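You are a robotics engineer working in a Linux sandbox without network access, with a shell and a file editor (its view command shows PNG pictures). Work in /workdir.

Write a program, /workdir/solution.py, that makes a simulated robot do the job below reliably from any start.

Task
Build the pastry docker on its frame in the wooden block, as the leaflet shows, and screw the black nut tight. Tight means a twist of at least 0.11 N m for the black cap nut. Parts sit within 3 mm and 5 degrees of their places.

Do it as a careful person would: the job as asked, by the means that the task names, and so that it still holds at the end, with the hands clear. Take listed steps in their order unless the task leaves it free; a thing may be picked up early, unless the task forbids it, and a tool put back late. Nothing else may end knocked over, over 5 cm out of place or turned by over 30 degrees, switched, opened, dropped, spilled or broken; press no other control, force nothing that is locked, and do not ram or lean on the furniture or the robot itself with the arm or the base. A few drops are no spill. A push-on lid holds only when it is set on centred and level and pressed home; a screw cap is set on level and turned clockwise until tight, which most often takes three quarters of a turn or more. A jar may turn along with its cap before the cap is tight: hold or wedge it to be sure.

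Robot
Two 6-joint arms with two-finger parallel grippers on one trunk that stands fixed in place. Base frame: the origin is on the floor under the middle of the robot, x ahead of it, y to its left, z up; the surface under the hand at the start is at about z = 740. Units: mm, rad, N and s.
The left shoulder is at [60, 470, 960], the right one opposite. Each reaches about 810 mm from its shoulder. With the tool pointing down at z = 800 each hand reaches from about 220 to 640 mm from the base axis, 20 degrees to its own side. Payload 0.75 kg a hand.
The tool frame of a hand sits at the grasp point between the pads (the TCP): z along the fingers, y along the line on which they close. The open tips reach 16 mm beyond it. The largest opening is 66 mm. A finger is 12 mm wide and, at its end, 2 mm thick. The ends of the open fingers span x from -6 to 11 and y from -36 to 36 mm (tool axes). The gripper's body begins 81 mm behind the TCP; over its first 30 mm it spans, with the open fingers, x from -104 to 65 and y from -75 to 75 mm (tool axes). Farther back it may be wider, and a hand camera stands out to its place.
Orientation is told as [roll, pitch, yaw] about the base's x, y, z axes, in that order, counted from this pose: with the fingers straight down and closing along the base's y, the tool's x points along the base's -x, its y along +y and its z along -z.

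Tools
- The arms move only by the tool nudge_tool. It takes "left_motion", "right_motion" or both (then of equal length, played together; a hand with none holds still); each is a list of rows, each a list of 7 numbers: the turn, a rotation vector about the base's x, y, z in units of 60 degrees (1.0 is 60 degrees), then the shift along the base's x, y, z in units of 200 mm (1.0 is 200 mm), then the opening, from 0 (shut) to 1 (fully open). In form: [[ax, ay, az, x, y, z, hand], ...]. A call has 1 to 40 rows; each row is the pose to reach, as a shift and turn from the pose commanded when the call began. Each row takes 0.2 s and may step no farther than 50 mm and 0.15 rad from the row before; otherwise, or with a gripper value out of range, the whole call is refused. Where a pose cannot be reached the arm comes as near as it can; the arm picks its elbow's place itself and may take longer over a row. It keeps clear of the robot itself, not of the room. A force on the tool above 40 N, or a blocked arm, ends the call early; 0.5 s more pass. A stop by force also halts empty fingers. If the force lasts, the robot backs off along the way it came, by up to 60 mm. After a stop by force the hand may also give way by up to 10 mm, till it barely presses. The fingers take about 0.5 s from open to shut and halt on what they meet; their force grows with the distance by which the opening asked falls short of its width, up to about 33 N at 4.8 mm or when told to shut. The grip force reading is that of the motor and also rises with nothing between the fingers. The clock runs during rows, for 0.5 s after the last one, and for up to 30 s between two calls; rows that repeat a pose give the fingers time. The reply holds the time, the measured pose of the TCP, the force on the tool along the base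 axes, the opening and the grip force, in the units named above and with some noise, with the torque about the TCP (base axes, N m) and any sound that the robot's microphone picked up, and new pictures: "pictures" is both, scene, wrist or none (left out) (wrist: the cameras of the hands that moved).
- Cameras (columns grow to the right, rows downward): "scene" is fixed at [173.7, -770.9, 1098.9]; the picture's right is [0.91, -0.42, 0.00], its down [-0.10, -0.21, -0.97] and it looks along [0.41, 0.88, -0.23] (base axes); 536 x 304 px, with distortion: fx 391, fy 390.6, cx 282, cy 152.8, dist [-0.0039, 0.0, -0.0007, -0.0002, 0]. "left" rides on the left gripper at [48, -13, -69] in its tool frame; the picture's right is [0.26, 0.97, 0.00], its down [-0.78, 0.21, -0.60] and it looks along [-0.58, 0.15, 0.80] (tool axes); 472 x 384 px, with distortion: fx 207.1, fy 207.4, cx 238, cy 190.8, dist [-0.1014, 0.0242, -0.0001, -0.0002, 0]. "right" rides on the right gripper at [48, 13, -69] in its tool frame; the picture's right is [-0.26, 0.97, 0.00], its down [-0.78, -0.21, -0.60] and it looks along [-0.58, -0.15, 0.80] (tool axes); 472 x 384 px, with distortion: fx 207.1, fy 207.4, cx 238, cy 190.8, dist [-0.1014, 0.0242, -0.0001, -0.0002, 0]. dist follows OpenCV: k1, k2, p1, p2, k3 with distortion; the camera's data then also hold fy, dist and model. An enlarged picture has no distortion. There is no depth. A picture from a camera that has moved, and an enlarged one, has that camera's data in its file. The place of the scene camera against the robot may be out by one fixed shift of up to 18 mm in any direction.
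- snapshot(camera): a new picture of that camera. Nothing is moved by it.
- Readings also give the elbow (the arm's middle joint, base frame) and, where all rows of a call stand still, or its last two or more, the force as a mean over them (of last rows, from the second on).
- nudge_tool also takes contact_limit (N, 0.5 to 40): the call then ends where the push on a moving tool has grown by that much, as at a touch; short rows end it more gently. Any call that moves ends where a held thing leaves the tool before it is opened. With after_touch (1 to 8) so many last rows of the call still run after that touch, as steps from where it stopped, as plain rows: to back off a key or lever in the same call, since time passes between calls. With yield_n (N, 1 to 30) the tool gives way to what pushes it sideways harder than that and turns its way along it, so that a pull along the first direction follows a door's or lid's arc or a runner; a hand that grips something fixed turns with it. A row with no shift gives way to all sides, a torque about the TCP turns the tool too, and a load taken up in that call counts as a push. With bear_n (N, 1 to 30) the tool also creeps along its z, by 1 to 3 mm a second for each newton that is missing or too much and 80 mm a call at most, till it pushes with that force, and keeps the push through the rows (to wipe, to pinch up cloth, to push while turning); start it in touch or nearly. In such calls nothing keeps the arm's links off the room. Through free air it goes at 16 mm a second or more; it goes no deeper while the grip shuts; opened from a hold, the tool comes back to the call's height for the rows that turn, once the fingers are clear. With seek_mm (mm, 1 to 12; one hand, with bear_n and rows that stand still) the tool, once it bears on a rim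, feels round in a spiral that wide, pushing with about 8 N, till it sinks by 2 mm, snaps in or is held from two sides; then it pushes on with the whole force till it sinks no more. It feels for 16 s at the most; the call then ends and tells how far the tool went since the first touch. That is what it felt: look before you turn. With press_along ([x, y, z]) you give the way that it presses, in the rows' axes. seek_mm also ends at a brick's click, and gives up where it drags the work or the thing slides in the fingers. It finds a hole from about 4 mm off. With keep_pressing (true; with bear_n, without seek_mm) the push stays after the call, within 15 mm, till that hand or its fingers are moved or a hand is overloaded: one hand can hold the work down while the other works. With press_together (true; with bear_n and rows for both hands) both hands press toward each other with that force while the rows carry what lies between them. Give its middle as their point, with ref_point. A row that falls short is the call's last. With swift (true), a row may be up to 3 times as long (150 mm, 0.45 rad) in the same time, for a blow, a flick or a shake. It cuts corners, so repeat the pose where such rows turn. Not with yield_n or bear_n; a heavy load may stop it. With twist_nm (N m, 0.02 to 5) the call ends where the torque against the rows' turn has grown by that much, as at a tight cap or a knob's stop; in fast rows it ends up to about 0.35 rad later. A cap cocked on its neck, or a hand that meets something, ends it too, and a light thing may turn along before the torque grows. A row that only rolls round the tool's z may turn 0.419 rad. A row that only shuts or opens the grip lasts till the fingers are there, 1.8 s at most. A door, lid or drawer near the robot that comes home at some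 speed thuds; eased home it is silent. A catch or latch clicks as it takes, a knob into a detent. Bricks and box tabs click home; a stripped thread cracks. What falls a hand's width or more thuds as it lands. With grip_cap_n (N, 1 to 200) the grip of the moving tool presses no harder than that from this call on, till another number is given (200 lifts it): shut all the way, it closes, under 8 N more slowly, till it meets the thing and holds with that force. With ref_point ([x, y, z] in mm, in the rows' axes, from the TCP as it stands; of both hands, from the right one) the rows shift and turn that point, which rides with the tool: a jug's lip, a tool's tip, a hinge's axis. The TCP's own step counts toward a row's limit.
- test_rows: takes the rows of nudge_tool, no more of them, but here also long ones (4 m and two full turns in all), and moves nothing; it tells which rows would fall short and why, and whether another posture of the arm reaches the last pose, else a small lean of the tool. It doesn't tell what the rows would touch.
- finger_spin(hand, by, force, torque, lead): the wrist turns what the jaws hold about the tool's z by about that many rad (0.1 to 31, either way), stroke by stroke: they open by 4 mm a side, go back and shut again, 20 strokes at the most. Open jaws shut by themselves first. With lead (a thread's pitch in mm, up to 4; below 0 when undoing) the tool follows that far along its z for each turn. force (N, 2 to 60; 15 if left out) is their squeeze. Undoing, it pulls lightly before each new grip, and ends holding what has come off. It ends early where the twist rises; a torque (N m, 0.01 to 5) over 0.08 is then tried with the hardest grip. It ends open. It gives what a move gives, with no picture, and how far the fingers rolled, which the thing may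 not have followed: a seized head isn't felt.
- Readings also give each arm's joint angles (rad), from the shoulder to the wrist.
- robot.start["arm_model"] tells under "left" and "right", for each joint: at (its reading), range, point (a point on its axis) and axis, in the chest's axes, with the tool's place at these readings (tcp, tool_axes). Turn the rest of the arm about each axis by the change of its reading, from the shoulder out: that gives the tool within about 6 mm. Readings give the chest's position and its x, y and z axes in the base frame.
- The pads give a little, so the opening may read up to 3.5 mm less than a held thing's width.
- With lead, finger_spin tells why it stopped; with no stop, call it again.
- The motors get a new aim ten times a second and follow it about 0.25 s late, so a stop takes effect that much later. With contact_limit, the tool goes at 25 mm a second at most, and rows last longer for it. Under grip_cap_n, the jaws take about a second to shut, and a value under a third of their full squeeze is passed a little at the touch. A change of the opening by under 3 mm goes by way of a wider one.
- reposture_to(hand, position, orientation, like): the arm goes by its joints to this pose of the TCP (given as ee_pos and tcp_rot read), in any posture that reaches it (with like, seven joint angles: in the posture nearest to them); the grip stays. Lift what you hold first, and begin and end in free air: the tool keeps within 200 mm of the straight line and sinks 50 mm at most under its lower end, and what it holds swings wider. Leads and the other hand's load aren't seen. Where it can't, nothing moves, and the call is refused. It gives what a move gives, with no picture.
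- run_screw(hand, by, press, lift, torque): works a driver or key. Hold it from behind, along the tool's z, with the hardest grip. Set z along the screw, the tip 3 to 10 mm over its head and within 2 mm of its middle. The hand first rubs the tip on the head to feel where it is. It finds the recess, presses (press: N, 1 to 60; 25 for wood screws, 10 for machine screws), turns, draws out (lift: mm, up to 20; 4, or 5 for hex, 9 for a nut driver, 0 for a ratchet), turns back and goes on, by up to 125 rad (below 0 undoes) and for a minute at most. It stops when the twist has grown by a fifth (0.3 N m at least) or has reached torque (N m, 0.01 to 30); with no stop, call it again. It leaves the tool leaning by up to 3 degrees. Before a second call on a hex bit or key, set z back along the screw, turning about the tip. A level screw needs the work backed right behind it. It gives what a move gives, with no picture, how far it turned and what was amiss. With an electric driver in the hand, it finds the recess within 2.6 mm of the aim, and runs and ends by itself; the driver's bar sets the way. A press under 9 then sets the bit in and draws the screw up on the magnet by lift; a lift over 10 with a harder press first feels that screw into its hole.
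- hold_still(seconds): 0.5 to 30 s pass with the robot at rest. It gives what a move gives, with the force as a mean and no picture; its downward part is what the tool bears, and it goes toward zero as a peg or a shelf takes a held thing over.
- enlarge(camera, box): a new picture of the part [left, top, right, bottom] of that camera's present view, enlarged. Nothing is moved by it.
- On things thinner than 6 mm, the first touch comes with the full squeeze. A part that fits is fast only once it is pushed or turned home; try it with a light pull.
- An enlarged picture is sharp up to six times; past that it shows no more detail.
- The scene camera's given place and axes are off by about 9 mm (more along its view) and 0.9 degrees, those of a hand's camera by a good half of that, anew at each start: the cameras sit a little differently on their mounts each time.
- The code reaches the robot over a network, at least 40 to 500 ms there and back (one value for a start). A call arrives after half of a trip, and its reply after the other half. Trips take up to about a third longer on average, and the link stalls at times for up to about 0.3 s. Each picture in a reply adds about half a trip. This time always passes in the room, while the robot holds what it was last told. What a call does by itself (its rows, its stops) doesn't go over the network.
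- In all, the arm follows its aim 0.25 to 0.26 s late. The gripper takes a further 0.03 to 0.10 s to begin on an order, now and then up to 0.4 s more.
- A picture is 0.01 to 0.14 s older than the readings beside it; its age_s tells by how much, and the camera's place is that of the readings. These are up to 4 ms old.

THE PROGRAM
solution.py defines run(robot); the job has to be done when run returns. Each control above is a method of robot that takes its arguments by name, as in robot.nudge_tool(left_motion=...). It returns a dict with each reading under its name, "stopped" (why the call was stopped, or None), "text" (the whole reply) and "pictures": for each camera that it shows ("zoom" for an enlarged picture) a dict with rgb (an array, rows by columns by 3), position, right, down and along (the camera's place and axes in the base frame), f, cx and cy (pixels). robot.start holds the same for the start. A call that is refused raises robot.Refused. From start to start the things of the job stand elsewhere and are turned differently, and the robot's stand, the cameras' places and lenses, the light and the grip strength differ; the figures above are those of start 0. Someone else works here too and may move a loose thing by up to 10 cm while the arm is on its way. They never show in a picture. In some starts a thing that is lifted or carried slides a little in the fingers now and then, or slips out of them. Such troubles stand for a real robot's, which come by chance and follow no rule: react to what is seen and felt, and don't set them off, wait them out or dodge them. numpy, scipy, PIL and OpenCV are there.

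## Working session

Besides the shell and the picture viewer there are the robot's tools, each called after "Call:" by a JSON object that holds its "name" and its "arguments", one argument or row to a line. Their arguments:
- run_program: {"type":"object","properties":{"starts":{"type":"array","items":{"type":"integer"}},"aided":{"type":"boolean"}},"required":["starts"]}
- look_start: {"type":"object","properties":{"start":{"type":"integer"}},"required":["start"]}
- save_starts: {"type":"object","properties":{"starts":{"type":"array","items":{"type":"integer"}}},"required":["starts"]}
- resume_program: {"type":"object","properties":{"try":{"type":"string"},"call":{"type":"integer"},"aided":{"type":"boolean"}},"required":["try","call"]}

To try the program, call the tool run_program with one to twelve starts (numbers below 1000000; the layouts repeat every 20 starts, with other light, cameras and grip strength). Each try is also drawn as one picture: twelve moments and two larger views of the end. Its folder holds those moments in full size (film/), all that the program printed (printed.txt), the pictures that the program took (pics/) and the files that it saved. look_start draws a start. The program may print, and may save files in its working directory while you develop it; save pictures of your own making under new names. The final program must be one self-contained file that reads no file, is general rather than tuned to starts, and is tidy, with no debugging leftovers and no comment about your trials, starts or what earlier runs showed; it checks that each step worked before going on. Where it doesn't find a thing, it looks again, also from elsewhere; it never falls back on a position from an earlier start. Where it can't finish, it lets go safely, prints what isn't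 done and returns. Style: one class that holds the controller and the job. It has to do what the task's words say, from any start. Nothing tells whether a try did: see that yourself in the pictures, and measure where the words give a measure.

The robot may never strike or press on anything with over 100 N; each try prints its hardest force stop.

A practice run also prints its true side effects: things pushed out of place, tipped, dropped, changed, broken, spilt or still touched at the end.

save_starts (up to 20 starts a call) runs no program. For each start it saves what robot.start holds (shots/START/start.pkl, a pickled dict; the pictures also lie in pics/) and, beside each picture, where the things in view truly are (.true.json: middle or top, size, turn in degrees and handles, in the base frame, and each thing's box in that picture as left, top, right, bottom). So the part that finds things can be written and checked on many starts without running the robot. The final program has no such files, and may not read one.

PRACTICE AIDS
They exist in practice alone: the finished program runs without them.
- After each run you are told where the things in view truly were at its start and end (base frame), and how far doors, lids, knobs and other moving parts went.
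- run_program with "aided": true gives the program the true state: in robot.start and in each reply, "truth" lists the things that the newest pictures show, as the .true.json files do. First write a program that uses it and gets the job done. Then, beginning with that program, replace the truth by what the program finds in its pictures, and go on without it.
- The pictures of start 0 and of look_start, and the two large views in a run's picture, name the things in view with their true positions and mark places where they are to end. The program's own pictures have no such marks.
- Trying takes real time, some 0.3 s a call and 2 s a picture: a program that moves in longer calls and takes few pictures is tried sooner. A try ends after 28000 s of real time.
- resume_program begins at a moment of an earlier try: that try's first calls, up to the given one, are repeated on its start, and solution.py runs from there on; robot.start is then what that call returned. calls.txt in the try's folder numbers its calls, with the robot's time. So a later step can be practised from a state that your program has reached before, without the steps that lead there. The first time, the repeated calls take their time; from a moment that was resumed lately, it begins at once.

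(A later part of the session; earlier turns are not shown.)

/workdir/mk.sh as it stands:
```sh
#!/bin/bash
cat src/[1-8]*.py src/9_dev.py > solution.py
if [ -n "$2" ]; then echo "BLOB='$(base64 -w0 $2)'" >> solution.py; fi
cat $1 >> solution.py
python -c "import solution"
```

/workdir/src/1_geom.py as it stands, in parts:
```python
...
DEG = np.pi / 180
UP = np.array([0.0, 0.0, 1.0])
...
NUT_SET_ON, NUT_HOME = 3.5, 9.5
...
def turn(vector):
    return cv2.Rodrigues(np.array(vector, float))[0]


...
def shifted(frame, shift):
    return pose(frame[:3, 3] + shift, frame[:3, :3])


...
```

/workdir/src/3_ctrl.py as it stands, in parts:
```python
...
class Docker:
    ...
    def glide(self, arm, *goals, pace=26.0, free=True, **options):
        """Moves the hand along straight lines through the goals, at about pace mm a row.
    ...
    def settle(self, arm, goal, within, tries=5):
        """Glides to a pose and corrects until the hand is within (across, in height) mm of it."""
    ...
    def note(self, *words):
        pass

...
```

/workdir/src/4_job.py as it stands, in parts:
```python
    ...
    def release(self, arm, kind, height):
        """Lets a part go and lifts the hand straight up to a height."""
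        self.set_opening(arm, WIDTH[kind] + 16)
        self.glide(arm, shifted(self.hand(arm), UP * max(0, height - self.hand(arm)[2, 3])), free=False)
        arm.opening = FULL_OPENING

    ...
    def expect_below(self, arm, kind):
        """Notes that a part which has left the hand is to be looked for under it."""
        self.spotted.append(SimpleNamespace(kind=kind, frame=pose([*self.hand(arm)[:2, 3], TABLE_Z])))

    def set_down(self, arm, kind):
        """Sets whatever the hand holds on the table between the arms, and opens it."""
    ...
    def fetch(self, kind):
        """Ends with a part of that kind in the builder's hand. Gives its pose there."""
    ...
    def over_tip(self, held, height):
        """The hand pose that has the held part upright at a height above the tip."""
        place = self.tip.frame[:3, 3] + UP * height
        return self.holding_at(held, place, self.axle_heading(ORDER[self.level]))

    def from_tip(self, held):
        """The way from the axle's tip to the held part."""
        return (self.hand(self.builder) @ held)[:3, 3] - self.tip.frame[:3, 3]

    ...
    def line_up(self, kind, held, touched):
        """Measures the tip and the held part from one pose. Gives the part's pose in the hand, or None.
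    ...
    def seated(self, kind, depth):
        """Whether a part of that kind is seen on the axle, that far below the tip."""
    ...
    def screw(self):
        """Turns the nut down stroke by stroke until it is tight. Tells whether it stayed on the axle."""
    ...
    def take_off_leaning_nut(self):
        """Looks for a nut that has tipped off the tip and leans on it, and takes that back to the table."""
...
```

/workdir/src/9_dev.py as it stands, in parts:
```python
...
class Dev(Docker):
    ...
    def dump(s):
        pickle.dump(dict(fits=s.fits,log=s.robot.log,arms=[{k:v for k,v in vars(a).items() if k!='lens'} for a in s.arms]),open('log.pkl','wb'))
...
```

Call:
{"name": "resume_program", "arguments": {
  "try": "030_start70",
  "call": 289,
  "aided": true
}}

```text
start 70: the program crashed; ended at 854 s after 149 calls; force stops 0; side effects: none; picture: runs/031_start70/film.png
truly, at the start (base frame, mm): spiked wheel middle [507.0, 209.0, 754.0], turned -97.0 degrees; red spacer middle [632.0, -197.0, 754.0], turned -92.0 degrees; spiked wheel middle [517.0, -202.0, 754.0], turned -80.0 degrees; red spacer middle [618.0, 191.0, 754.0], turned -97.0 degrees; spiked wheel middle [623.0, 278.0, 754.0], turned -77.0 degrees; red spacer middle [508.0, -290.0, 754.0], turned -92.0 degrees; spiked wheel middle [618.0, -286.0, 754.0], turned -85.0 degrees; black cap nut middle [520.0, 296.0, 757.0], turned -97.0 degrees; docker frame middle [536.0, -13.0, 817.0], turned -90.0 degrees; wooden assembly block middle [536.0, 0.0, 783.0], turned -90.0 degrees; yellow cutting board middle [569.0, 242.0, 744.0], turned -97.0 degrees
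truly, at the end (base frame, mm): spiked wheel middle [533.0, 66.0, 789.0], turned -106.0 degrees; red spacer middle [614.0, 112.0, 750.0], turned -150.0 degrees; spiked wheel middle [656.0, 21.0, 745.0], turned -132.0 degrees; red spacer middle [533.0, 65.0, 799.0], turned -110.0 degrees; spiked wheel middle [613.0, 23.0, 745.0], turned -161.0 degrees; red spacer middle [481.0, 128.0, 750.0], turned -161.0 degrees; spiked wheel middle [564.0, 43.0, 776.0], turned -24.0 degrees; black cap nut middle [733.0, 101.0, 748.0], turned 3.0 degrees; docker frame middle [534.0, -13.0, 817.0], turned -89.0 degrees; yellow cutting board middle [570.0, -244.0, 744.0], turned -92.0 degrees; wooden assembly block middle [534.0, 1.0, 783.0], turned -89.0 degrees; docker leaflet middle [847.0, 37.0, 873.0], turned -89.0 degrees; yellow cutting board middle [569.0, 242.0, 744.0], turned -97.0 degrees
Traceback (most recent call last):
  File "solution.py", line 1366, in run
    held=d.fetch('nut'); held=d.line_up('nut',held,False)
  File "solution.py", line 1013, in fetch
    arm, part = self.find(kind)
                ~~~~~~~~~^^^^^^
  File "solution.py", line 858, in find
    raise RuntimeError(f"no {kind} was found within reach")
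RuntimeError: no nut was found within reach
```

```bash
cd /workdir; grep -v 'calibration' runs/031_start70/log.txt | cut -c1-150 | head -90
```

```text
[289 0s] EMPTY
[291 544s] seen nut [540.68  50.95 840.63] axis [-28.67  21.01] score 0.29
[291 544s]    TRUE black cap nut [520.0, 296.0, 757.0] tilt 0 yaw -97.0
[293 549s] scan [('wheel', [737.0, 652.0]), ('nut', [524.0, 295.0])]
[294 549s] seen nut [520.04 296.88 752.1 ] axis [ 0.29 -0.84] score 0.79
[294 549s]    TRUE black cap nut [520.0, 296.0, 757.0] tilt 0 yaw -97.0
[295 549s] seen nut [520.21 296.72 751.89] axis [ 0.19 -0.57] score 0.75
[295 549s]    TRUE black cap nut [520.0, 296.0, 757.0] tilt 0 yaw -97.0
[298 559s] seen nut [520.73 296.58 751.22] axis [-0.4  -0.19] score 0.68
[298 559s]    TRUE black cap nut [520.0, 296.0, 757.0] tilt 0 yaw -97.0
[299 562s] settle [-5.58  1.74 -2.07] [ 0.51  3.12 -0.58]
[300 564s] settle [-6.24  2.23 -1.78] [ 0.63  3.38 -0.23]
[301 565s] settle [-4.84  0.45 -0.05] [ 0.22  2.92 -0.5 ]
[302 566s] settle [-5.37  0.16 -0.26] [ 0.26  3.03 -0.56]
[306 572s] scan [('nut', [524.0, 296.0])]
[307 572s] seen nut [519.57 297.14 752.1 ] axis [ 0.54 -0.69] score 0.75
[307 572s]    TRUE black cap nut [520.0, 296.0, 757.0] tilt 0 yaw -97.0
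[308 572s] seen nut [519.99 296.97 751.61] axis [ 0.17 -0.42] score 0.74
[308 572s]    TRUE black cap nut [520.0, 296.0, 757.0] tilt 0 yaw -97.0
[311 581s] seen nut [519.94 297.25 751.66] axis [ 0.08 -0.48] score 0.74
[311 581s]    TRUE black cap nut [520.0, 296.0, 757.0] tilt 0 yaw -97.0
[312 583s] settle [-7.03 -1.78 -1.55] [ 0.07  3.23 -0.43]
[313 585s] settle [-5.61 -0.97  0.99] [ 0.44  2.79 -0.98]
[314 586s] settle [-6.66 -1.31 -0.73] [ 0.36  3.   -0.88]
[315 587s] settle [-7.13 -1.24 -1.35] [ 0.23  3.23 -0.64]
[319 594s] scan [('wheel', [753.0, 658.0]), ('nut', [523.0, 296.0])]
[320 594s] seen nut [519.67 297.05 751.85] axis [ 0.3  -0.58] score 0.75
[320 594s]    TRUE black cap nut [520.0, 296.0, 757.0] tilt 0 yaw -97.0
[321 594s] seen nut [519.41 297.15 752.21] axis [ 0.58 -0.51] score 0.79
[321 594s]    TRUE black cap nut [520.0, 296.0, 757.0] tilt 0 yaw -97.0
[324 602s] seen nut [519.13 296.13 752.08] axis [0.07 0.36] score 0.78
[324 602s]    TRUE black cap nut [520.0, 296.0, 757.0] tilt 0 yaw -97.0
[325 605s] settle [-6.8  -4.49 -1.04] [-1.71  2.55 -1.61]
[326 606s] settle [-7.43 -4.03 -0.96] [-1.54  2.91 -1.38]
[327 607s] settle [-5.74 -5.82 -0.42] [-1.87  2.33 -1.54]
[328 609s] settle [-8.04 -5.79 -2.28] [-1.58  3.01 -1.9 ]
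[332 615s] scan [('nut', [523.0, 295.0])]
[333 615s] seen nut [519.13 297.01 752.61] axis [ 0.87 -0.26] score 0.81
[333 615s]    TRUE black cap nut [520.0, 296.0, 757.0] tilt 0 yaw -97.0
[334 615s] seen nut [519.09 297.01 752.64] axis [ 0.86 -0.35] score 0.85
[334 615s]    TRUE black cap nut [520.0, 296.0, 757.0] tilt 0 yaw -97.0
[337 625s] seen nut [519.74 297.46 752.63] axis [ 0.87 -0.95] score 0.72
[337 625s]    TRUE black cap nut [520.0, 296.0, 757.0] tilt 0 yaw -97.0
[338 628s] settle [-4.53  0.46 -0.63] [ 1.99  2.2  -0.34]
[339 629s] settle [-4.12  1.37 -0.46] [ 2.28  2.21 -0.15]
[340 631s] settle [-4.13  1.27 -0.03] [1.94 2.28 0.01]
[341 632s] settle [-3.32  3.18  0.27] [1.95 2.28 0.13]
[344 635s] seen nut [526.33 290.15 782.32] axis [-2.44  2.13] score 0.73
[344 635s]    TRUE black cap nut [525.0, 290.0, 787.0] tilt 3 yaw -97.0
[344 635s] held [7.1  0.3  2.38] axis [-0.45  0.01 -0.89] width 24.4
[346 640s] seen tip [541.18  64.13 862.83] axis [1.83 0.27] score 0.31
[347 640s] seen tip [533.27  67.87 866.48] axis [ 0.98 -0.27] score 0.77
[348 640s] seen wheel [536.82  63.62 843.26] axis [-0.27  0.18] score 0.13
[348 640s]    TRUE spiked wheel [553.0, 47.0, 794.0] tilt 31 yaw -24.0
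[349 640s] seen nut [541.07  64.77 910.26] axis [-3.26 -0.36] score 0.75
[349 640s]    TRUE black cap nut [541.0, 63.0, 915.0] tilt 3 yaw -66.0
[349 640s] held [7.35 0.36 2.42] axis [-0.45  0.01 -0.89] width 24.5
[350 647s] settle [-10.54  -7.69   0.56] [-0.04  3.54 -1.37]
[351 648s] settle [-5.43 -2.45  0.62] [ 0.28  2.88 -0.83]
[352 649s] settle [-6.16 -0.4   0.5 ] [ 0.74  3.04 -0.64]
[353 652s] from tip [2.86 0.61 2.21]
[355 655s] LEAN 180
[357 657s] seen nut [545.15  68.55 836.79] axis [34.16 -7.18] score 0.4
[357 657s]    TRUE black cap nut [733.0, 101.0, 748.0] tilt 0 yaw 3.0
[357 657s] AFTER
[359 662s] scan [('wheel', [660.0, 18.0]), ('spacer', [617.0, 112.0]), ('spacer', [483.0, 128.0])]
[361 666s] scan [('wheel', [610.0, 15.0]), ('spacer', [482.0, 125.0]), ('spacer', [617.0, 109.0]), ('nut', [730.0, 106.0])]
[363 671s] scan [('wheel', [658.0, 14.0])]
[365 678s] scan [('wheel', [642.0, 10.0]), ('spacer', [485.0, 127.0]), ('spacer', [619.0, 112.0])]
[367 682s] scan [('wheel', [153.0, -10.0]), ('wheel', [154.0, 79.0]), ('spacer', [486.0, 124.0])]
[369 686s] scan []
[371 690s] scan [('nut', [730.0, 116.0])]
[373 697s] scan [('wheel', [658.0, 17.0])]
[375 701s] scan [('wheel', [661.0, 19.0]), ('spacer', [618.0, 112.0])]
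[377 706s] scan [('wheel', [611.0, 27.0]), ('wheel', [652.0, 24.0]), ('spacer', [615.0, 111.0]), ('nut', [729.0, 105.0])]
[379 710s] scan [('wheel', [659.0, 16.0])]
[381 714s] scan [('wheel', [580.0, 16.0]), ('wheel', [659.0, 19.0]), ('wheel', [614.0, 22.0]), ('spacer', [616.0, 112.0]), ('nut', [730.0, 103.0])]
[383 719s] scan []
[386 729s] scan []
[388 733s] scan [('spacer', [492.0, 129.0])]
[390 737s] scan []
[392 742s] scan []
[394 746s] scan []
[396 752s] scan [('spacer', [489.0, 130.0])]
[398 756s] scan [('wheel', [624.0, 15.0])]
[400 760s] scan [('wheel', [581.0, 67.0]), ('wheel', [623.0, 16.0])]
[403 768s] scan [('spacer', [481.0, 125.0]), ('nut', [727.0, 104.0])]
[405 773s] scan [('wheel', [659.0, 16.0])]
[407 780s] scan [('spacer', [486.0, 128.0])]
[409 784s] scan []
```

View /workdir/runs/031_start70/film.png

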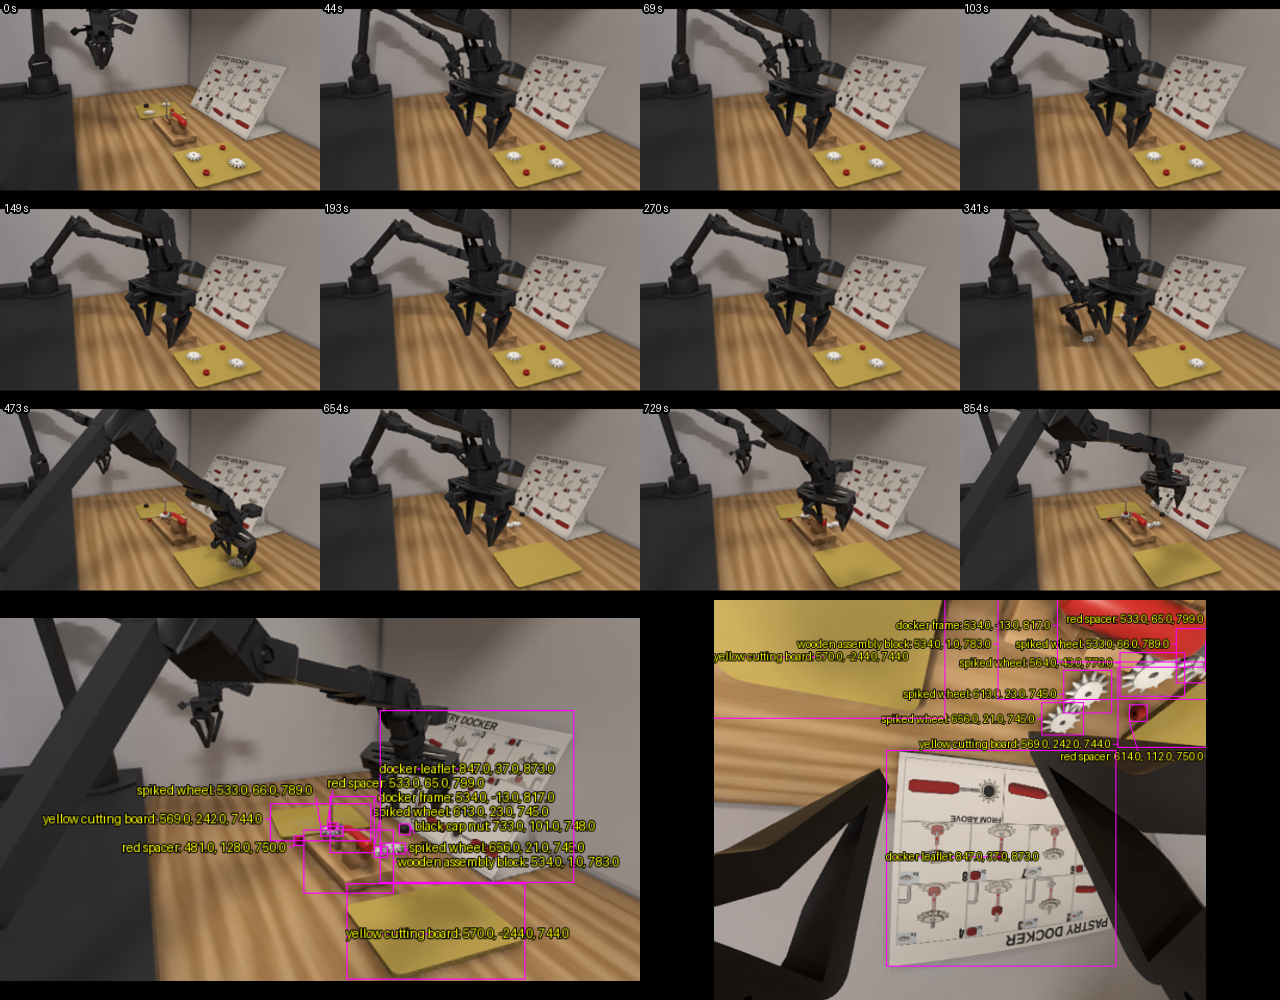

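```bash
cd /workdir; cat > x13.py <<'E'
class Lean(Dev):
    def fit_nut(d):
        a=d.builder
        d.note('EMPTY'); d.take_off_leaning_nut()
        first=d.rng.integers(8)
        for ang in 45*first+135*np.arange(4):
            held=d.fetch('nut'); held=d.line_up('nut',held,False)
            if held is None: d.set_down(a,'nut'); continue
            off=turn(UP*ang*DEG)@[5.0,0,0]
            d.settle(a,shifted(d.over_tip(held,3),off),(1.2,1.2),3); d.glide(a,shifted(d.over_tip(held,-2),off),pace=3,free=False); d.from_tip(held)
            d.release(a,'nut',d.tip.frame[2,3]+30)
            d.note('LEAN',int(ang%360)); d.take_off_leaning_nut(); d.note('AFTER'); d.expect_below(a,'nut')
            if d.seated('nut',NUT_SET_ON): d.note('WENT ON'); d.screw(); d.release(a,'nut',d.tip.frame[2,3]+30); return
        d.note('REAL'); super().fit_nut()
def run(robot):
    d=Lean(robot); d.rng=np.random.default_rng(int(abs(robot.start['left_ee_pos'][0])*10))
    try: d.run()
    finally: d.dump()
E
./mk.sh x13.py
```

```text
(no output)
```

Call:
{"name": "run_program", "arguments": {
  "starts": [70,1,2,7,13,15],
  "aided": true
}}

```text
start 70: the program ran to its end; ended at 886 s after 446 calls; force stops 0; side effects: none; picture: runs/032_start70/film.png
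truly, at the start (base frame, mm): spiked wheel middle [507.0, 209.0, 754.0], turned -97.0 degrees; red spacer middle [632.0, -197.0, 754.0], turned -92.0 degrees; spiked wheel middle [517.0, -202.0, 754.0], turned -80.0 degrees; red spacer middle [618.0, 191.0, 754.0], turned -97.0 degrees; spiked wheel middle [623.0, 278.0, 754.0], turned -77.0 degrees; red spacer middle [508.0, -290.0, 754.0], turned -92.0 degrees; spiked wheel middle [618.0, -286.0, 754.0], turned -85.0 degrees; black cap nut middle [520.0, 296.0, 757.0], turned -97.0 degrees; docker frame middle [536.0, -13.0, 817.0], turned -90.0 degrees; wooden assembly block middle [536.0, 0.0, 783.0], turned -90.0 degrees; yellow cutting board middle [569.0, 242.0, 744.0], turned -97.0 degrees
truly, at the end (base frame, mm): spiked wheel middle [538.0, 65.0, 789.0], turned -141.0 degrees; spiked wheel middle [539.0, 65.0, 829.0], turned -89.0 degrees; red spacer middle [538.0, 64.0, 799.0], turned -129.0 degrees; spiked wheel middle [539.0, 64.0, 809.0], turned -33.0 degrees; red spacer middle [539.0, 64.0, 819.0], turned -59.0 degrees; spiked wheel middle [539.0, 65.0, 849.0], turned -30.0 degrees; black cap nut middle [723.0, -26.0, 748.0], turned -67.0 degrees; yellow cutting board middle [570.0, -243.0, 744.0], turned -92.0 degrees; yellow cutting board middle [569.0, 242.0, 744.0], turned -97.0 degrees; docker frame middle [537.0, -14.0, 817.0], turned -91.0 degrees; wooden assembly block middle [537.0, 0.0, 783.0], turned -90.0 degrees
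Not done: no nut was found within reach. Still to fit: nut.

start 1: the program ran to its end; ended at 1828 s after 849 calls; force stops 2, the hardest at 40 N; side effects: docker frame tipped; docker block was pushed out of place; picture: runs/032_start1/film.png
truly, at the start (base frame, mm): spiked wheel middle [508.0, 210.0, 754.0], turned -90.0 degrees; red spacer middle [644.0, -209.0, 754.0], turned -101.0 degrees; spiked wheel middle [529.0, -197.0, 754.0], turned -89.0 degrees; red spacer middle [621.0, 205.0, 754.0], turned -90.0 degrees; spiked wheel middle [616.0, 292.0, 754.0], turned -70.0 degrees; red spacer middle [508.0, -283.0, 754.0], turned -101.0 degrees; spiked wheel middle [617.0, -296.0, 754.0], turned -94.0 degrees; black cap nut middle [511.0, 298.0, 757.0], turned -90.0 degrees; docker frame middle [536.0, -13.0, 817.0], turned -90.0 degrees; wooden assembly block middle [536.0, 0.0, 783.0], turned -90.0 degrees; yellow cutting board middle [566.0, 250.0, 744.0], turned -90.0 degrees
truly, at the end (base frame, mm): spiked wheel middle [674.0, 161.0, 766.0], turned 58.0 degrees; red spacer middle [728.0, 130.0, 764.0], turned -118.0 degrees; spiked wheel middle [715.0, 137.0, 765.0], turned -118.0 degrees; red spacer middle [683.0, 156.0, 764.0], turned -120.0 degrees; spiked wheel middle [695.0, 150.0, 765.0], turned -120.0 degrees; red spacer middle [704.0, 144.0, 764.0], turned -120.0 degrees; spiked wheel middle [674.0, 36.0, 745.0], turned -165.0 degrees; black cap nut middle [665.0, -1.0, 753.0], turned -78.0 degrees; yellow cutting board middle [562.0, -289.0, 744.0], turned -86.0 degrees; yellow cutting board middle [564.0, 247.0, 744.0], turned -90.0 degrees; wooden assembly block middle [521.0, -104.0, 788.0], turned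 -72.0 degrees
Not done: a nut could not be picked up. Still to fit: nut.

start 2: the program ran to its end; ended at 1089 s after 593 calls; force stops 0; side effects: docker nut on the floor; picture: runs/032_start2/film.png
truly, at the start (base frame, mm): spiked wheel middle [513.0, 200.0, 754.0], turned -91.0 degrees; red spacer middle [626.0, -200.0, 754.0], turned -90.0 degrees; spiked wheel middle [511.0, -210.0, 754.0], turned -78.0 degrees; red spacer middle [626.0, 192.0, 754.0], turned -91.0 degrees; spiked wheel middle [623.0, 280.0, 754.0], turned -71.0 degrees; red spacer middle [506.0, -298.0, 754.0], turned -90.0 degrees; spiked wheel middle [616.0, -290.0, 754.0], turned -83.0 degrees; black cap nut middle [518.0, 288.0, 757.0], turned -91.0 degrees; docker frame middle [536.0, -13.0, 817.0], turned -90.0 degrees; yellow cutting board middle [566.0, -250.0, 744.0], turned -90.0 degrees; wooden assembly block middle [536.0, 0.0, 783.0], turned -90.0 degrees; yellow cutting board middle [572.0, 239.0, 744.0], turned -91.0 degrees
truly, at the end (base frame, mm): spiked wheel middle [536.0, 64.0, 789.0], turned -122.0 degrees; spiked wheel middle [536.0, 65.0, 829.0], turned -122.0 degrees; spiked wheel middle [536.0, 64.0, 809.0], turned -122.0 degrees; spiked wheel middle [537.0, 64.0, 849.0], turned -33.0 degrees; yellow cutting board middle [566.0, -250.0, 744.0], turned -90.0 degrees; yellow cutting board middle [567.0, 240.0, 744.0], turned -92.0 degrees; docker frame middle [536.0, -14.0, 817.0], turned -90.0 degrees; wooden assembly block middle [536.0, 0.0, 783.0], turned -90.0 degrees
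Not done: no nut was found within reach. Still to fit: nut.

start 7: the program ran to its end; ended at 1418 s after 731 calls; force stops 47, the hardest at 40 N; side effects: none; picture: runs/032_start7/film.png
truly, at the start (base frame, mm): spiked wheel middle [508.0, 210.0, 754.0], turned -90.0 degrees; red spacer middle [619.0, -184.0, 754.0], turned -81.0 degrees; spiked wheel middle [506.0, -211.0, 754.0], turned -69.0 degrees; red spacer middle [621.0, 205.0, 754.0], turned -90.0 degrees; spiked wheel middle [616.0, 292.0, 754.0], turned -70.0 degrees; red spacer middle [515.0, -299.0, 754.0], turned -81.0 degrees; spiked wheel middle [622.0, -275.0, 754.0], turned -74.0 degrees; black cap nut middle [511.0, 298.0, 757.0], turned -90.0 degrees; docker frame middle [536.0, -13.0, 817.0], turned -90.0 degrees; yellow cutting board middle [566.0, 250.0, 744.0], turned -90.0 degrees; wooden assembly block middle [536.0, 0.0, 783.0], turned -90.0 degrees; yellow cutting board middle [567.0, -243.0, 744.0], turned -81.0 degrees
truly, at the end (base frame, mm): spiked wheel middle [536.0, 65.0, 789.0], turned -123.0 degrees; red spacer middle [537.0, 65.0, 839.0], turned -54.0 degrees; spiked wheel middle [536.0, 65.0, 829.0], turned -31.0 degrees; spiked wheel middle [536.0, 65.0, 809.0], turned -118.0 degrees; spiked wheel middle [536.0, 65.0, 849.0], turned -46.0 degrees; black cap nut middle [374.0, 588.0, 748.0], turned 58.0 degrees; yellow cutting board middle [567.0, 252.0, 744.0], turned -89.0 degrees; yellow cutting board middle [567.0, -243.0, 744.0], turned -81.0 degrees; docker frame middle [536.0, -13.0, 817.0], turned -90.0 degrees; wooden assembly block middle [536.0, 0.0, 783.0], turned -90.0 degrees
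Not done: a nut could not be picked up. Still to fit: nut.

start 13: the program ran to its end; ended at 813 s after 437 calls; force stops 0; side effects: none; picture: runs/032_start13/film.png
truly, at the start (base frame, mm): spiked wheel middle [508.0, 210.0, 754.0], turned -90.0 degrees; red spacer middle [626.0, -200.0, 754.0], turned -90.0 degrees; spiked wheel middle [511.0, -210.0, 754.0], turned -78.0 degrees; red spacer middle [621.0, 205.0, 754.0], turned -90.0 degrees; spiked wheel middle [616.0, 292.0, 754.0], turned -70.0 degrees; red spacer middle [506.0, -298.0, 754.0], turned -90.0 degrees; spiked wheel middle [616.0, -290.0, 754.0], turned -83.0 degrees; black cap nut middle [511.0, 298.0, 757.0], turned -90.0 degrees; docker frame middle [536.0, -13.0, 817.0], turned -90.0 degrees; wooden assembly block middle [536.0, 0.0, 783.0], turned -90.0 degrees; yellow cutting board middle [566.0, -250.0, 744.0], turned -90.0 degrees
truly, at the end (base frame, mm): spiked wheel middle [535.0, 66.0, 789.0], turned -121.0 degrees; red spacer middle [535.0, 65.0, 839.0], turned -60.0 degrees; spiked wheel middle [535.0, 65.0, 829.0], turned -62.0 degrees; spiked wheel middle [535.0, 65.0, 809.0], turned -121.0 degrees; red spacer middle [535.0, 65.0, 799.0], turned -50.0 degrees; spiked wheel middle [535.0, 65.0, 849.0], turned -66.0 degrees; yellow cutting board middle [566.0, 250.0, 744.0], turned -90.0 degrees; yellow cutting board middle [566.0, -250.0, 744.0], turned -90.0 degrees; docker frame middle [536.0, -13.0, 817.0], turned -90.0 degrees; wooden assembly block middle [536.0, 0.0, 783.0], turned -90.0 degrees
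Not done: no nut was found within reach. Still to fit: nut.

start 15: the program ran to its end; ended at 874 s after 404 calls; force stops 0; side effects: none; picture: runs/032_start15/film.png
truly, at the start (base frame, mm): spiked wheel middle [510.0, 215.0, 754.0], turned -96.0 degrees; red spacer middle [626.0, -200.0, 754.0], turned -90.0 degrees; spiked wheel middle [511.0, -210.0, 754.0], turned -78.0 degrees; red spacer middle [622.0, 198.0, 754.0], turned -96.0 degrees; spiked wheel middle [625.0, 285.0, 754.0], turned -76.0 degrees; red spacer middle [506.0, -298.0, 754.0], turned -90.0 degrees; spiked wheel middle [616.0, -290.0, 754.0], turned -83.0 degrees; black cap nut middle [521.0, 302.0, 757.0], turned -96.0 degrees; docker frame middle [536.0, -13.0, 817.0], turned -90.0 degrees; wooden assembly block middle [536.0, 0.0, 783.0], turned -90.0 degrees; yellow cutting board middle [566.0, -250.0, 744.0], turned -90.0 degrees; yellow cutting board middle [571.0, 249.0, 744.0], turned -96.0 degrees
truly, at the end (base frame, mm): spiked wheel middle [536.0, 64.0, 789.0], turned -120.0 degrees; spiked wheel middle [535.0, 65.0, 829.0], turned -60.0 degrees; red spacer middle [536.0, 65.0, 799.0], turned -131.0 degrees; spiked wheel middle [536.0, 64.0, 809.0], turned -120.0 degrees; red spacer middle [536.0, 65.0, 819.0], turned -56.0 degrees; spiked wheel middle [535.0, 65.0, 849.0], turned -30.0 degrees; black cap nut middle [608.0, 11.0, 748.0], turned -136.0 degrees; yellow cutting board middle [566.0, -249.0, 744.0], turned -90.0 degrees; yellow cutting board middle [573.0, 250.0, 744.0], turned -96.0 degrees; docker frame middle [536.0, -14.0, 817.0], turned -90.0 degrees; wooden assembly block middle [536.0, 0.0, 783.0], turned -90.0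 degrees
Not done: no nut was found within reach. Still to fit: nut.
```

```bash
cd /workdir; for n in 70 1 2 7 13 15; do echo "== $n"; grep 'tip rise' runs/032_start$n/log.txt | awk '{printf "%s:%s ", $5,$6}'; echo; grep -A3 'EMPTY\|LEAN' runs/032_start$n/log.txt | grep 'EMPTY\|LEAN\|seen nut\|TRUE' | cut -c1-110; done
```

```text
== 70
1:0.31 2:0.61 3:0.36 4:0.19 5:-0.22 6:0.02 7:-0.76 
[341 660s] EMPTY
[343 664s] seen nut [551.57  62.97 834.3 ] axis [-40.23  18.21] score 0.26
[343 664s]    TRUE black cap nut [520.0, 296.0, 757.0] tilt 0 yaw -97.0
[363 701s] LEAN 270
[365 703s] seen nut [541.3   60.78 872.78] axis [-31.27  30.15] score 0.54
[365 703s]    TRUE black cap nut [547.0, 54.0, 868.0] tilt 42 yaw -109.0
== 1
1:0.34 2:0.74 3:0.44 4:0.51 5:0.46 6:0.09 7:-0.13 7:0.13 7:0.04 
[284 602s] EMPTY
[286 605s] seen nut [551.31  61.64 875.99] axis [35.61  0.56] score 0.26
[286 605s]    TRUE black cap nut [509.0, 295.0, 757.0] tilt 0 yaw -90.0
[308 648s] LEAN 0
[310 649s] seen nut [547.93  60.1  877.12] axis [34.63  0.49] score 0.26
[310 649s]    TRUE black cap nut [688.0, 81.0, 748.0] tilt 0 yaw -79.0
[380 817s] LEAN 135
[382 819s] seen nut [545.44  70.08 876.78] axis [35.61 -0.05] score 0.28
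[382 819s]    TRUE black cap nut [562.0, 128.0, 753.0] tilt 90 yaw -110.0
[434 932s] LEAN 270
[436 934s] seen nut [545.36  71.67 878.27] axis [35.73 -0.16] score 0.27
[436 934s]    TRUE black cap nut [524.0, -2.0, 781.0] tilt 90 yaw -37.0
== 2
1:0.76 2:0.51 3:0.66 4:0.65 5:0.5 6:0.15 7:0.25 7:-0.24 7:-0.68 7:-0.36 
[306 548s] EMPTY
[308 551s] seen nut [532.55  54.11 880.01] axis [34.19 -0.73] score 0.27
[308 551s]    TRUE black cap nut [517.0, 287.0, 757.0] tilt 0 yaw -91.0
[327 582s] LEAN 135
[329 584s] seen nut [515.56  59.32 853.89] axis [-30.99  14.34] score 0.2
[329 584s]    TRUE black cap nut [373.0, 61.0, 748.0] tilt 0 yaw -45.0
[361 634s] LEAN 270
[363 636s] seen nut [532.01  56.37 880.95] axis [34.16 -0.87] score 0.27
[363 636s]    TRUE black cap nut [455.0, -8.0, 748.0] tilt 0 yaw -119.0
[389 678s] LEAN 45
[391 680s] seen nut [503.54  70.77 875.07] axis [-27.58  17.45] score 0.13
[391 680s]    TRUE black cap nut [713.0, 166.0, 753.0] tilt 90 yaw 36.0
[516 925s] LEAN 180
[518 927s] seen nut [498.9   74.76 884.62] axis [-28.97  13.34] score 0.2
[518 927s]    TRUE black cap nut [30.0, -8.0, 13.0] tilt 90 yaw -62.0
== 7
1:-0.05 2:1.11 3:0.62 4:0.27 5:0.26 6:-0.19 7:-0.68 
[284 621s] EMPTY
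[286 625s] seen nut [516.77  75.64 856.57] axis [-29.03  11.64] score 0.27
[286 625s]    TRUE black cap nut [512.0, 300.0, 757.0] tilt 0 yaw -89.0
[305 665s] LEAN 135
[307 667s] seen nut [531.65  69.33 844.24] axis [ 44.12 -11.25] score 0.26
[307 667s]    TRUE black cap nut [374.0, 588.0, 748.0] tilt 180 yaw 58.0
== 13
1:1.06 2:1.53 3:1.1 4:0.84 5:0.48 6:-0.12 7:-0.1 7:-0.31 
[297 538s] EMPTY
[299 541s] seen nut [513.42  66.23 882.8 ] axis [41.4  -4.16] score 0.3
[299 541s]    TRUE black cap nut [511.0, 298.0, 757.0] tilt 0 yaw -90.0
[323 579s] LEAN 0
[325 581s] seen nut [524.17  67.02 868.45] axis [45.85 -6.03] score 0.5
[325 581s]    TRUE black cap nut [546.0, 64.0, 868.0] tilt 45 yaw -94.0
[360 642s] LEAN 135
[362 644s] seen nut [521.56  68.8  878.1 ] axis [37.59 -3.47] score 0.31
[362 644s]    TRUE black cap nut [-472.0, 382.0, 13.0] tilt 90 yaw 28.0
== 15
1:0.58 2:0.89 3:1.21 4:0.44 5:0.12 6:0.16 7:-0.45 
[289 591s] EMPTY
[291 595s] seen nut [525.6   67.82 854.29] axis [-27.11  16.21] score 0.16
[291 595s]    TRUE black cap nut [523.0, 303.0, 757.0] tilt 0 yaw -96.0
[312 635s] LEAN 315
[314 637s] seen nut [537.37  67.24 852.77] axis [ 43.47 -21.06] score 0.2
[314 637s]    TRUE black cap nut [608.0, 11.0, 748.0] tilt 0 yaw -136.0
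```

```bash
cd /workdir; awk '/LEAN 270/{f=1} f' runs/032_start1/log.txt | grep -v 'calibration\|scan \[\]' | grep -v '^  \[[0-9]*\] nudge_tool: stopped' | cut -c1-150 | head -70; echo; awk '/LEAN 135/{f=1} f' runs/032_start7/log.txt | grep -v 'calibration\|scan \[\]' | grep -v '^  \[[0-9]*\] nudge_tool: stopped'| cut -c1-190 | head -32
```

```text
[434 932s] LEAN 270
[436 934s] seen nut [545.36  71.67 878.27] axis [35.73 -0.16] score 0.27
[436 934s]    TRUE black cap nut [524.0, -2.0, 781.0] tilt 90 yaw -37.0
[436 934s] AFTER
[437 934s] seen nut [535.26  78.44 871.81] axis [ 1.21 -0.81] score 0.1
[437 934s]    TRUE black cap nut [524.0, -2.0, 781.0] tilt 90 yaw -37.0
[439 939s] seen nut [535.    77.02 871.66] axis [-0.72 -2.97] score 0.11
[439 939s]    TRUE black cap nut [524.0, -2.0, 781.0] tilt 90 yaw -37.0
[441 943s] seen nut [538.51  66.03 858.2 ] axis [5.08 1.29] score 0.11
[441 943s]    TRUE black cap nut [524.0, -2.0, 781.0] tilt 90 yaw -37.0
[447 957s] scan [('wheel', [646.0, 73.0])]
[449 962s] scan [('wheel', [151.0, 101.0])]
[472 1019s] scan [('nut', [545.0, 31.0])]
[475 1029s] scan [('nut', [542.0, -17.0])]
[476 1029s] seen nut [537.59  -1.64 757.02] axis [-41.23 -39.67] score 0.56
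[476 1029s]    TRUE black cap nut [524.0, -2.0, 781.0] tilt 90 yaw -37.0
[479 1043s] settle [-17.83  14.67 -66.45] [26.61 21.68  0.07]
[481 1046s] settle [-16.38  15.2  -63.41] [26.76 21.54  0.34]
[483 1050s] settle [-16.49  16.36 -63.12] [26.99 21.6   0.3 ]
[486 1058s] settle [ -3.19  22.82 -44.96] [26.31 19.83  1.11]
[487 1061s] settle [ -3.67  22.6  -44.05] [26.13 19.83  1.43]
[489 1065s] settle [ -3.88  22.94 -44.86] [26.21 19.88  1.58]
[497 1084s] scan [('nut', [570.0, 17.0])]
[498 1084s] seen nut [557.06  -0.94 782.51] axis [ 0.68 -0.7 ] score 0.64
[498 1084s]    TRUE black cap nut [550.0, -12.0, 776.0] tilt 180 yaw -101.0
[501 1096s] settle [ -7.08 -19.22 -54.14] [-20.67  25.35   0.72]
[502 1099s] settle [ -6.76 -19.6  -53.29] [-20.46  25.23   0.5 ]
[504 1102s] settle [ -7.24 -20.12 -53.42] [-20.44  25.25   0.65]
[506 1110s] settle [-14.43  -8.15 -41.56] [-19.15  25.82   0.66]
[507 1112s] settle [-14.95  -8.1  -41.27] [-18.97  25.91   1.  ]
[508 1115s] settle [-14.35  -7.82 -41.37] [-19.    26.1    0.94]
[516 1135s] scan [('nut', [552.0, -50.0])]
[517 1135s] seen nut [535.13 -21.94 786.03] axis [-0.47 -0.03] score 0.51
[517 1135s]    TRUE black cap nut [533.0, -28.0, 776.0] tilt 180 yaw -105.0
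[519 1145s] settle [ -5.01  11.93 -33.83] [20.35 23.02 -0.69]
[520 1148s] settle [ -4.78  12.24 -33.57] [20.29 23.41 -0.39]
[521 1151s] settle [ -5.01  12.32 -33.42] [20.07 23.18 -0.45]
[524 1159s] settle [-15.17  -1.37 -38.9 ] [19.33 23.83 -1.04]
[525 1162s] settle [-15.64  -0.88 -38.37] [19.11 23.76 -1.11]
[526 1164s] settle [-15.61  -0.92 -38.39] [19.25 23.85 -1.07]
  [527] STOPPED nudge_tool stopped in row 1 (left hand): the force on the tool passed its limit at 40 N (the readings are from after the stop); the co
  [527] nudge_tool: stops so far: 1, the hardest at 40 N | stopped in row 1 (left hand): the force on the tool passed its limit at 40 N (the readings 
  [528] reposture_to: stops so far: 1, the hardest at 40 N
  [529] nudge_tool: stops so far: 1, the hardest at 40 N
  [530] nudge_tool: stops so far: 1, the hardest at 40 N
  [531] nudge_tool: stops so far: 1, the hardest at 40 N
  [532] nudge_tool: stops so far: 1, the hardest at 40 N
[533 1178s] scan [('wheel', [656.0, 131.0]), ('nut', [563.0, -62.0])]
  [534] nudge_tool: stops so far: 1, the hardest at 40 N
  [535] nudge_tool: stops so far: 1, the hardest at 40 N
[536 1188s] scan [('nut', [567.0, -9.0])]
  [537] nudge_tool: stops so far: 1, the hardest at 40 N
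  [538] nudge_tool: stops so far: 1, the hardest at 40 N
[539 1198s] scan [('wheel', [655.0, 132.0]), ('wheel', [692.0, 149.0]), ('nut', [561.0, -60.0])]
  [540] nudge_tool: stops so far: 1, the hardest at 40 N
  [541] nudge_tool: stops so far: 1, the hardest at 40 N
[542 1208s] scan [('nut', [566.0, -10.0])]
  [543] nudge_tool: stops so far: 1, the hardest at 40 N
  [544] nudge_tool: stops so far: 1, the hardest at 40 N
[545 1218s] scan [('wheel', [655.0, 132.0]), ('wheel', [692.0, 143.0]), ('nut', [561.0, -60.0])]
  [546] nudge_tool: stops so far: 1, the hardest at 40 N
  [547] nudge_tool: stops so far: 1, the hardest at 40 N
[548 1228s] scan [('nut', [565.0, -10.0])]
  [549] nudge_tool: stops so far: 1, the hardest at 40 N
  [550] nudge_tool: stops so far: 1, the hardest at 40 N
[551 1238s] scan [('wheel', [655.0, 132.0]), ('wheel', [692.0, 142.0]), ('nut', [561.0, -60.0])]
  [552] nudge_tool: stops so far: 1, the hardest at 40 N
  [553] nudge_tool: stops so far: 1, the hardest at 40 N
[554 1248s] scan [('nut', [566.0, -9.0])]
  [555] nudge_tool: stops so far: 1, the hardest at 40 N

[305 665s] LEAN 135
[307 667s] seen nut [531.65  69.33 844.24] axis [ 44.12 -11.25] score 0.26
[307 667s]    TRUE black cap nut [374.0, 588.0, 748.0] tilt 180 yaw 58.0
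[307 667s] AFTER
[308 667s] seen nut [531.75  64.86 860.95] axis [0.55 1.56] score 0.1
[308 667s]    TRUE black cap nut [374.0, 588.0, 748.0] tilt 180 yaw 58.0
[310 671s] seen nut [530.33  67.71 849.71] axis [2.59 0.34] score 0.12
[310 671s]    TRUE black cap nut [374.0, 588.0, 748.0] tilt 180 yaw 58.0
[312 676s] seen nut [526.43  60.73 862.14] axis [1.69 1.54] score 0.14
[312 676s]    TRUE black cap nut [374.0, 588.0, 748.0] tilt 180 yaw 58.0
[316 685s] scan [('wheel', [528.0, -1.0])]
[318 690s] scan [('wheel', [627.0, 82.0])]
[320 695s] scan [('wheel', [134.0, 51.0])]
[322 700s] scan [('nut', [366.0, 585.0])]
[324 704s] scan [('nut', [363.0, 586.0])]
[325 704s] seen nut [366.74 587.01 755.3 ] axis [ 1.5 -0.6] score 0.73
[325 704s]    TRUE black cap nut [374.0, 588.0, 748.0] tilt 180 yaw 58.0
  [326] STOPPED nudge_tool stopped in row 10 (left hand): the force on the tool passed its limit at 40 N (the readings are from after the stop); the commanded pose is now the measured one
  [326] nudge_tool: stops so far: 1, the hardest at 40 N | stopped in row 10 (left hand): the force on the tool passed its limit at 40 N (the readings are from after the stop); the commanded
  [327] reposture_to: stops so far: 1, the hardest at 40 N
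  [328] STOPPED nudge_tool stopped in row 3 (left hand): the force on the tool passed its limit at 40 N (the readings are from after the stop); the commanded pose is now the measured one
  [328] nudge_tool: stops so far: 2, the hardest at 40 N | stopped in row 3 (left hand): the force on the tool passed its limit at 40 N (the readings are from after the stop); the commanded 
  [329] reposture_to: stops so far: 2, the hardest at 40 N
[329 715s] settle [ 22.45  38.86 -58.37] [  0.63  -2.46 -37.75]
  [330] STOPPED nudge_tool stopped in row 5 (left hand): the force on the tool passed its limit at 40 N (the readings are from after the stop); the commanded pose is now the measured one
  [330] nudge_tool: stops so far: 3, the hardest at 40 N | stopped in row 5 (left hand): the force on the tool passed its limit at 40 N (the readings are from after the stop); the commanded 
  [331] reposture_to: stops so far: 3, the hardest at 40 N
[331 718s] settle [ 14.37  42.38 -32.18] [  0.55  -2.79 -19.61]
  [332] STOPPED nudge_tool stopped in row 4 (left hand): the arm was blocked (forearm on something outside); the commanded pose is now the measured one
  [332] nudge_tool: the left forearm leant on something, up to 43 N | hardest press of base, trunk or arm so far: 31 N | stops so far: 4, the hardest at 40 N | stopped in row 4 (left hand): 
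  [333] reposture_to: hardest press of base, trunk or arm so far: 31 N | stops so far: 4, the hardest at 40 N
[333 721s] settle [  7.72  42.21 -12.53] [ 0.73 -2.49 -6.59]
```

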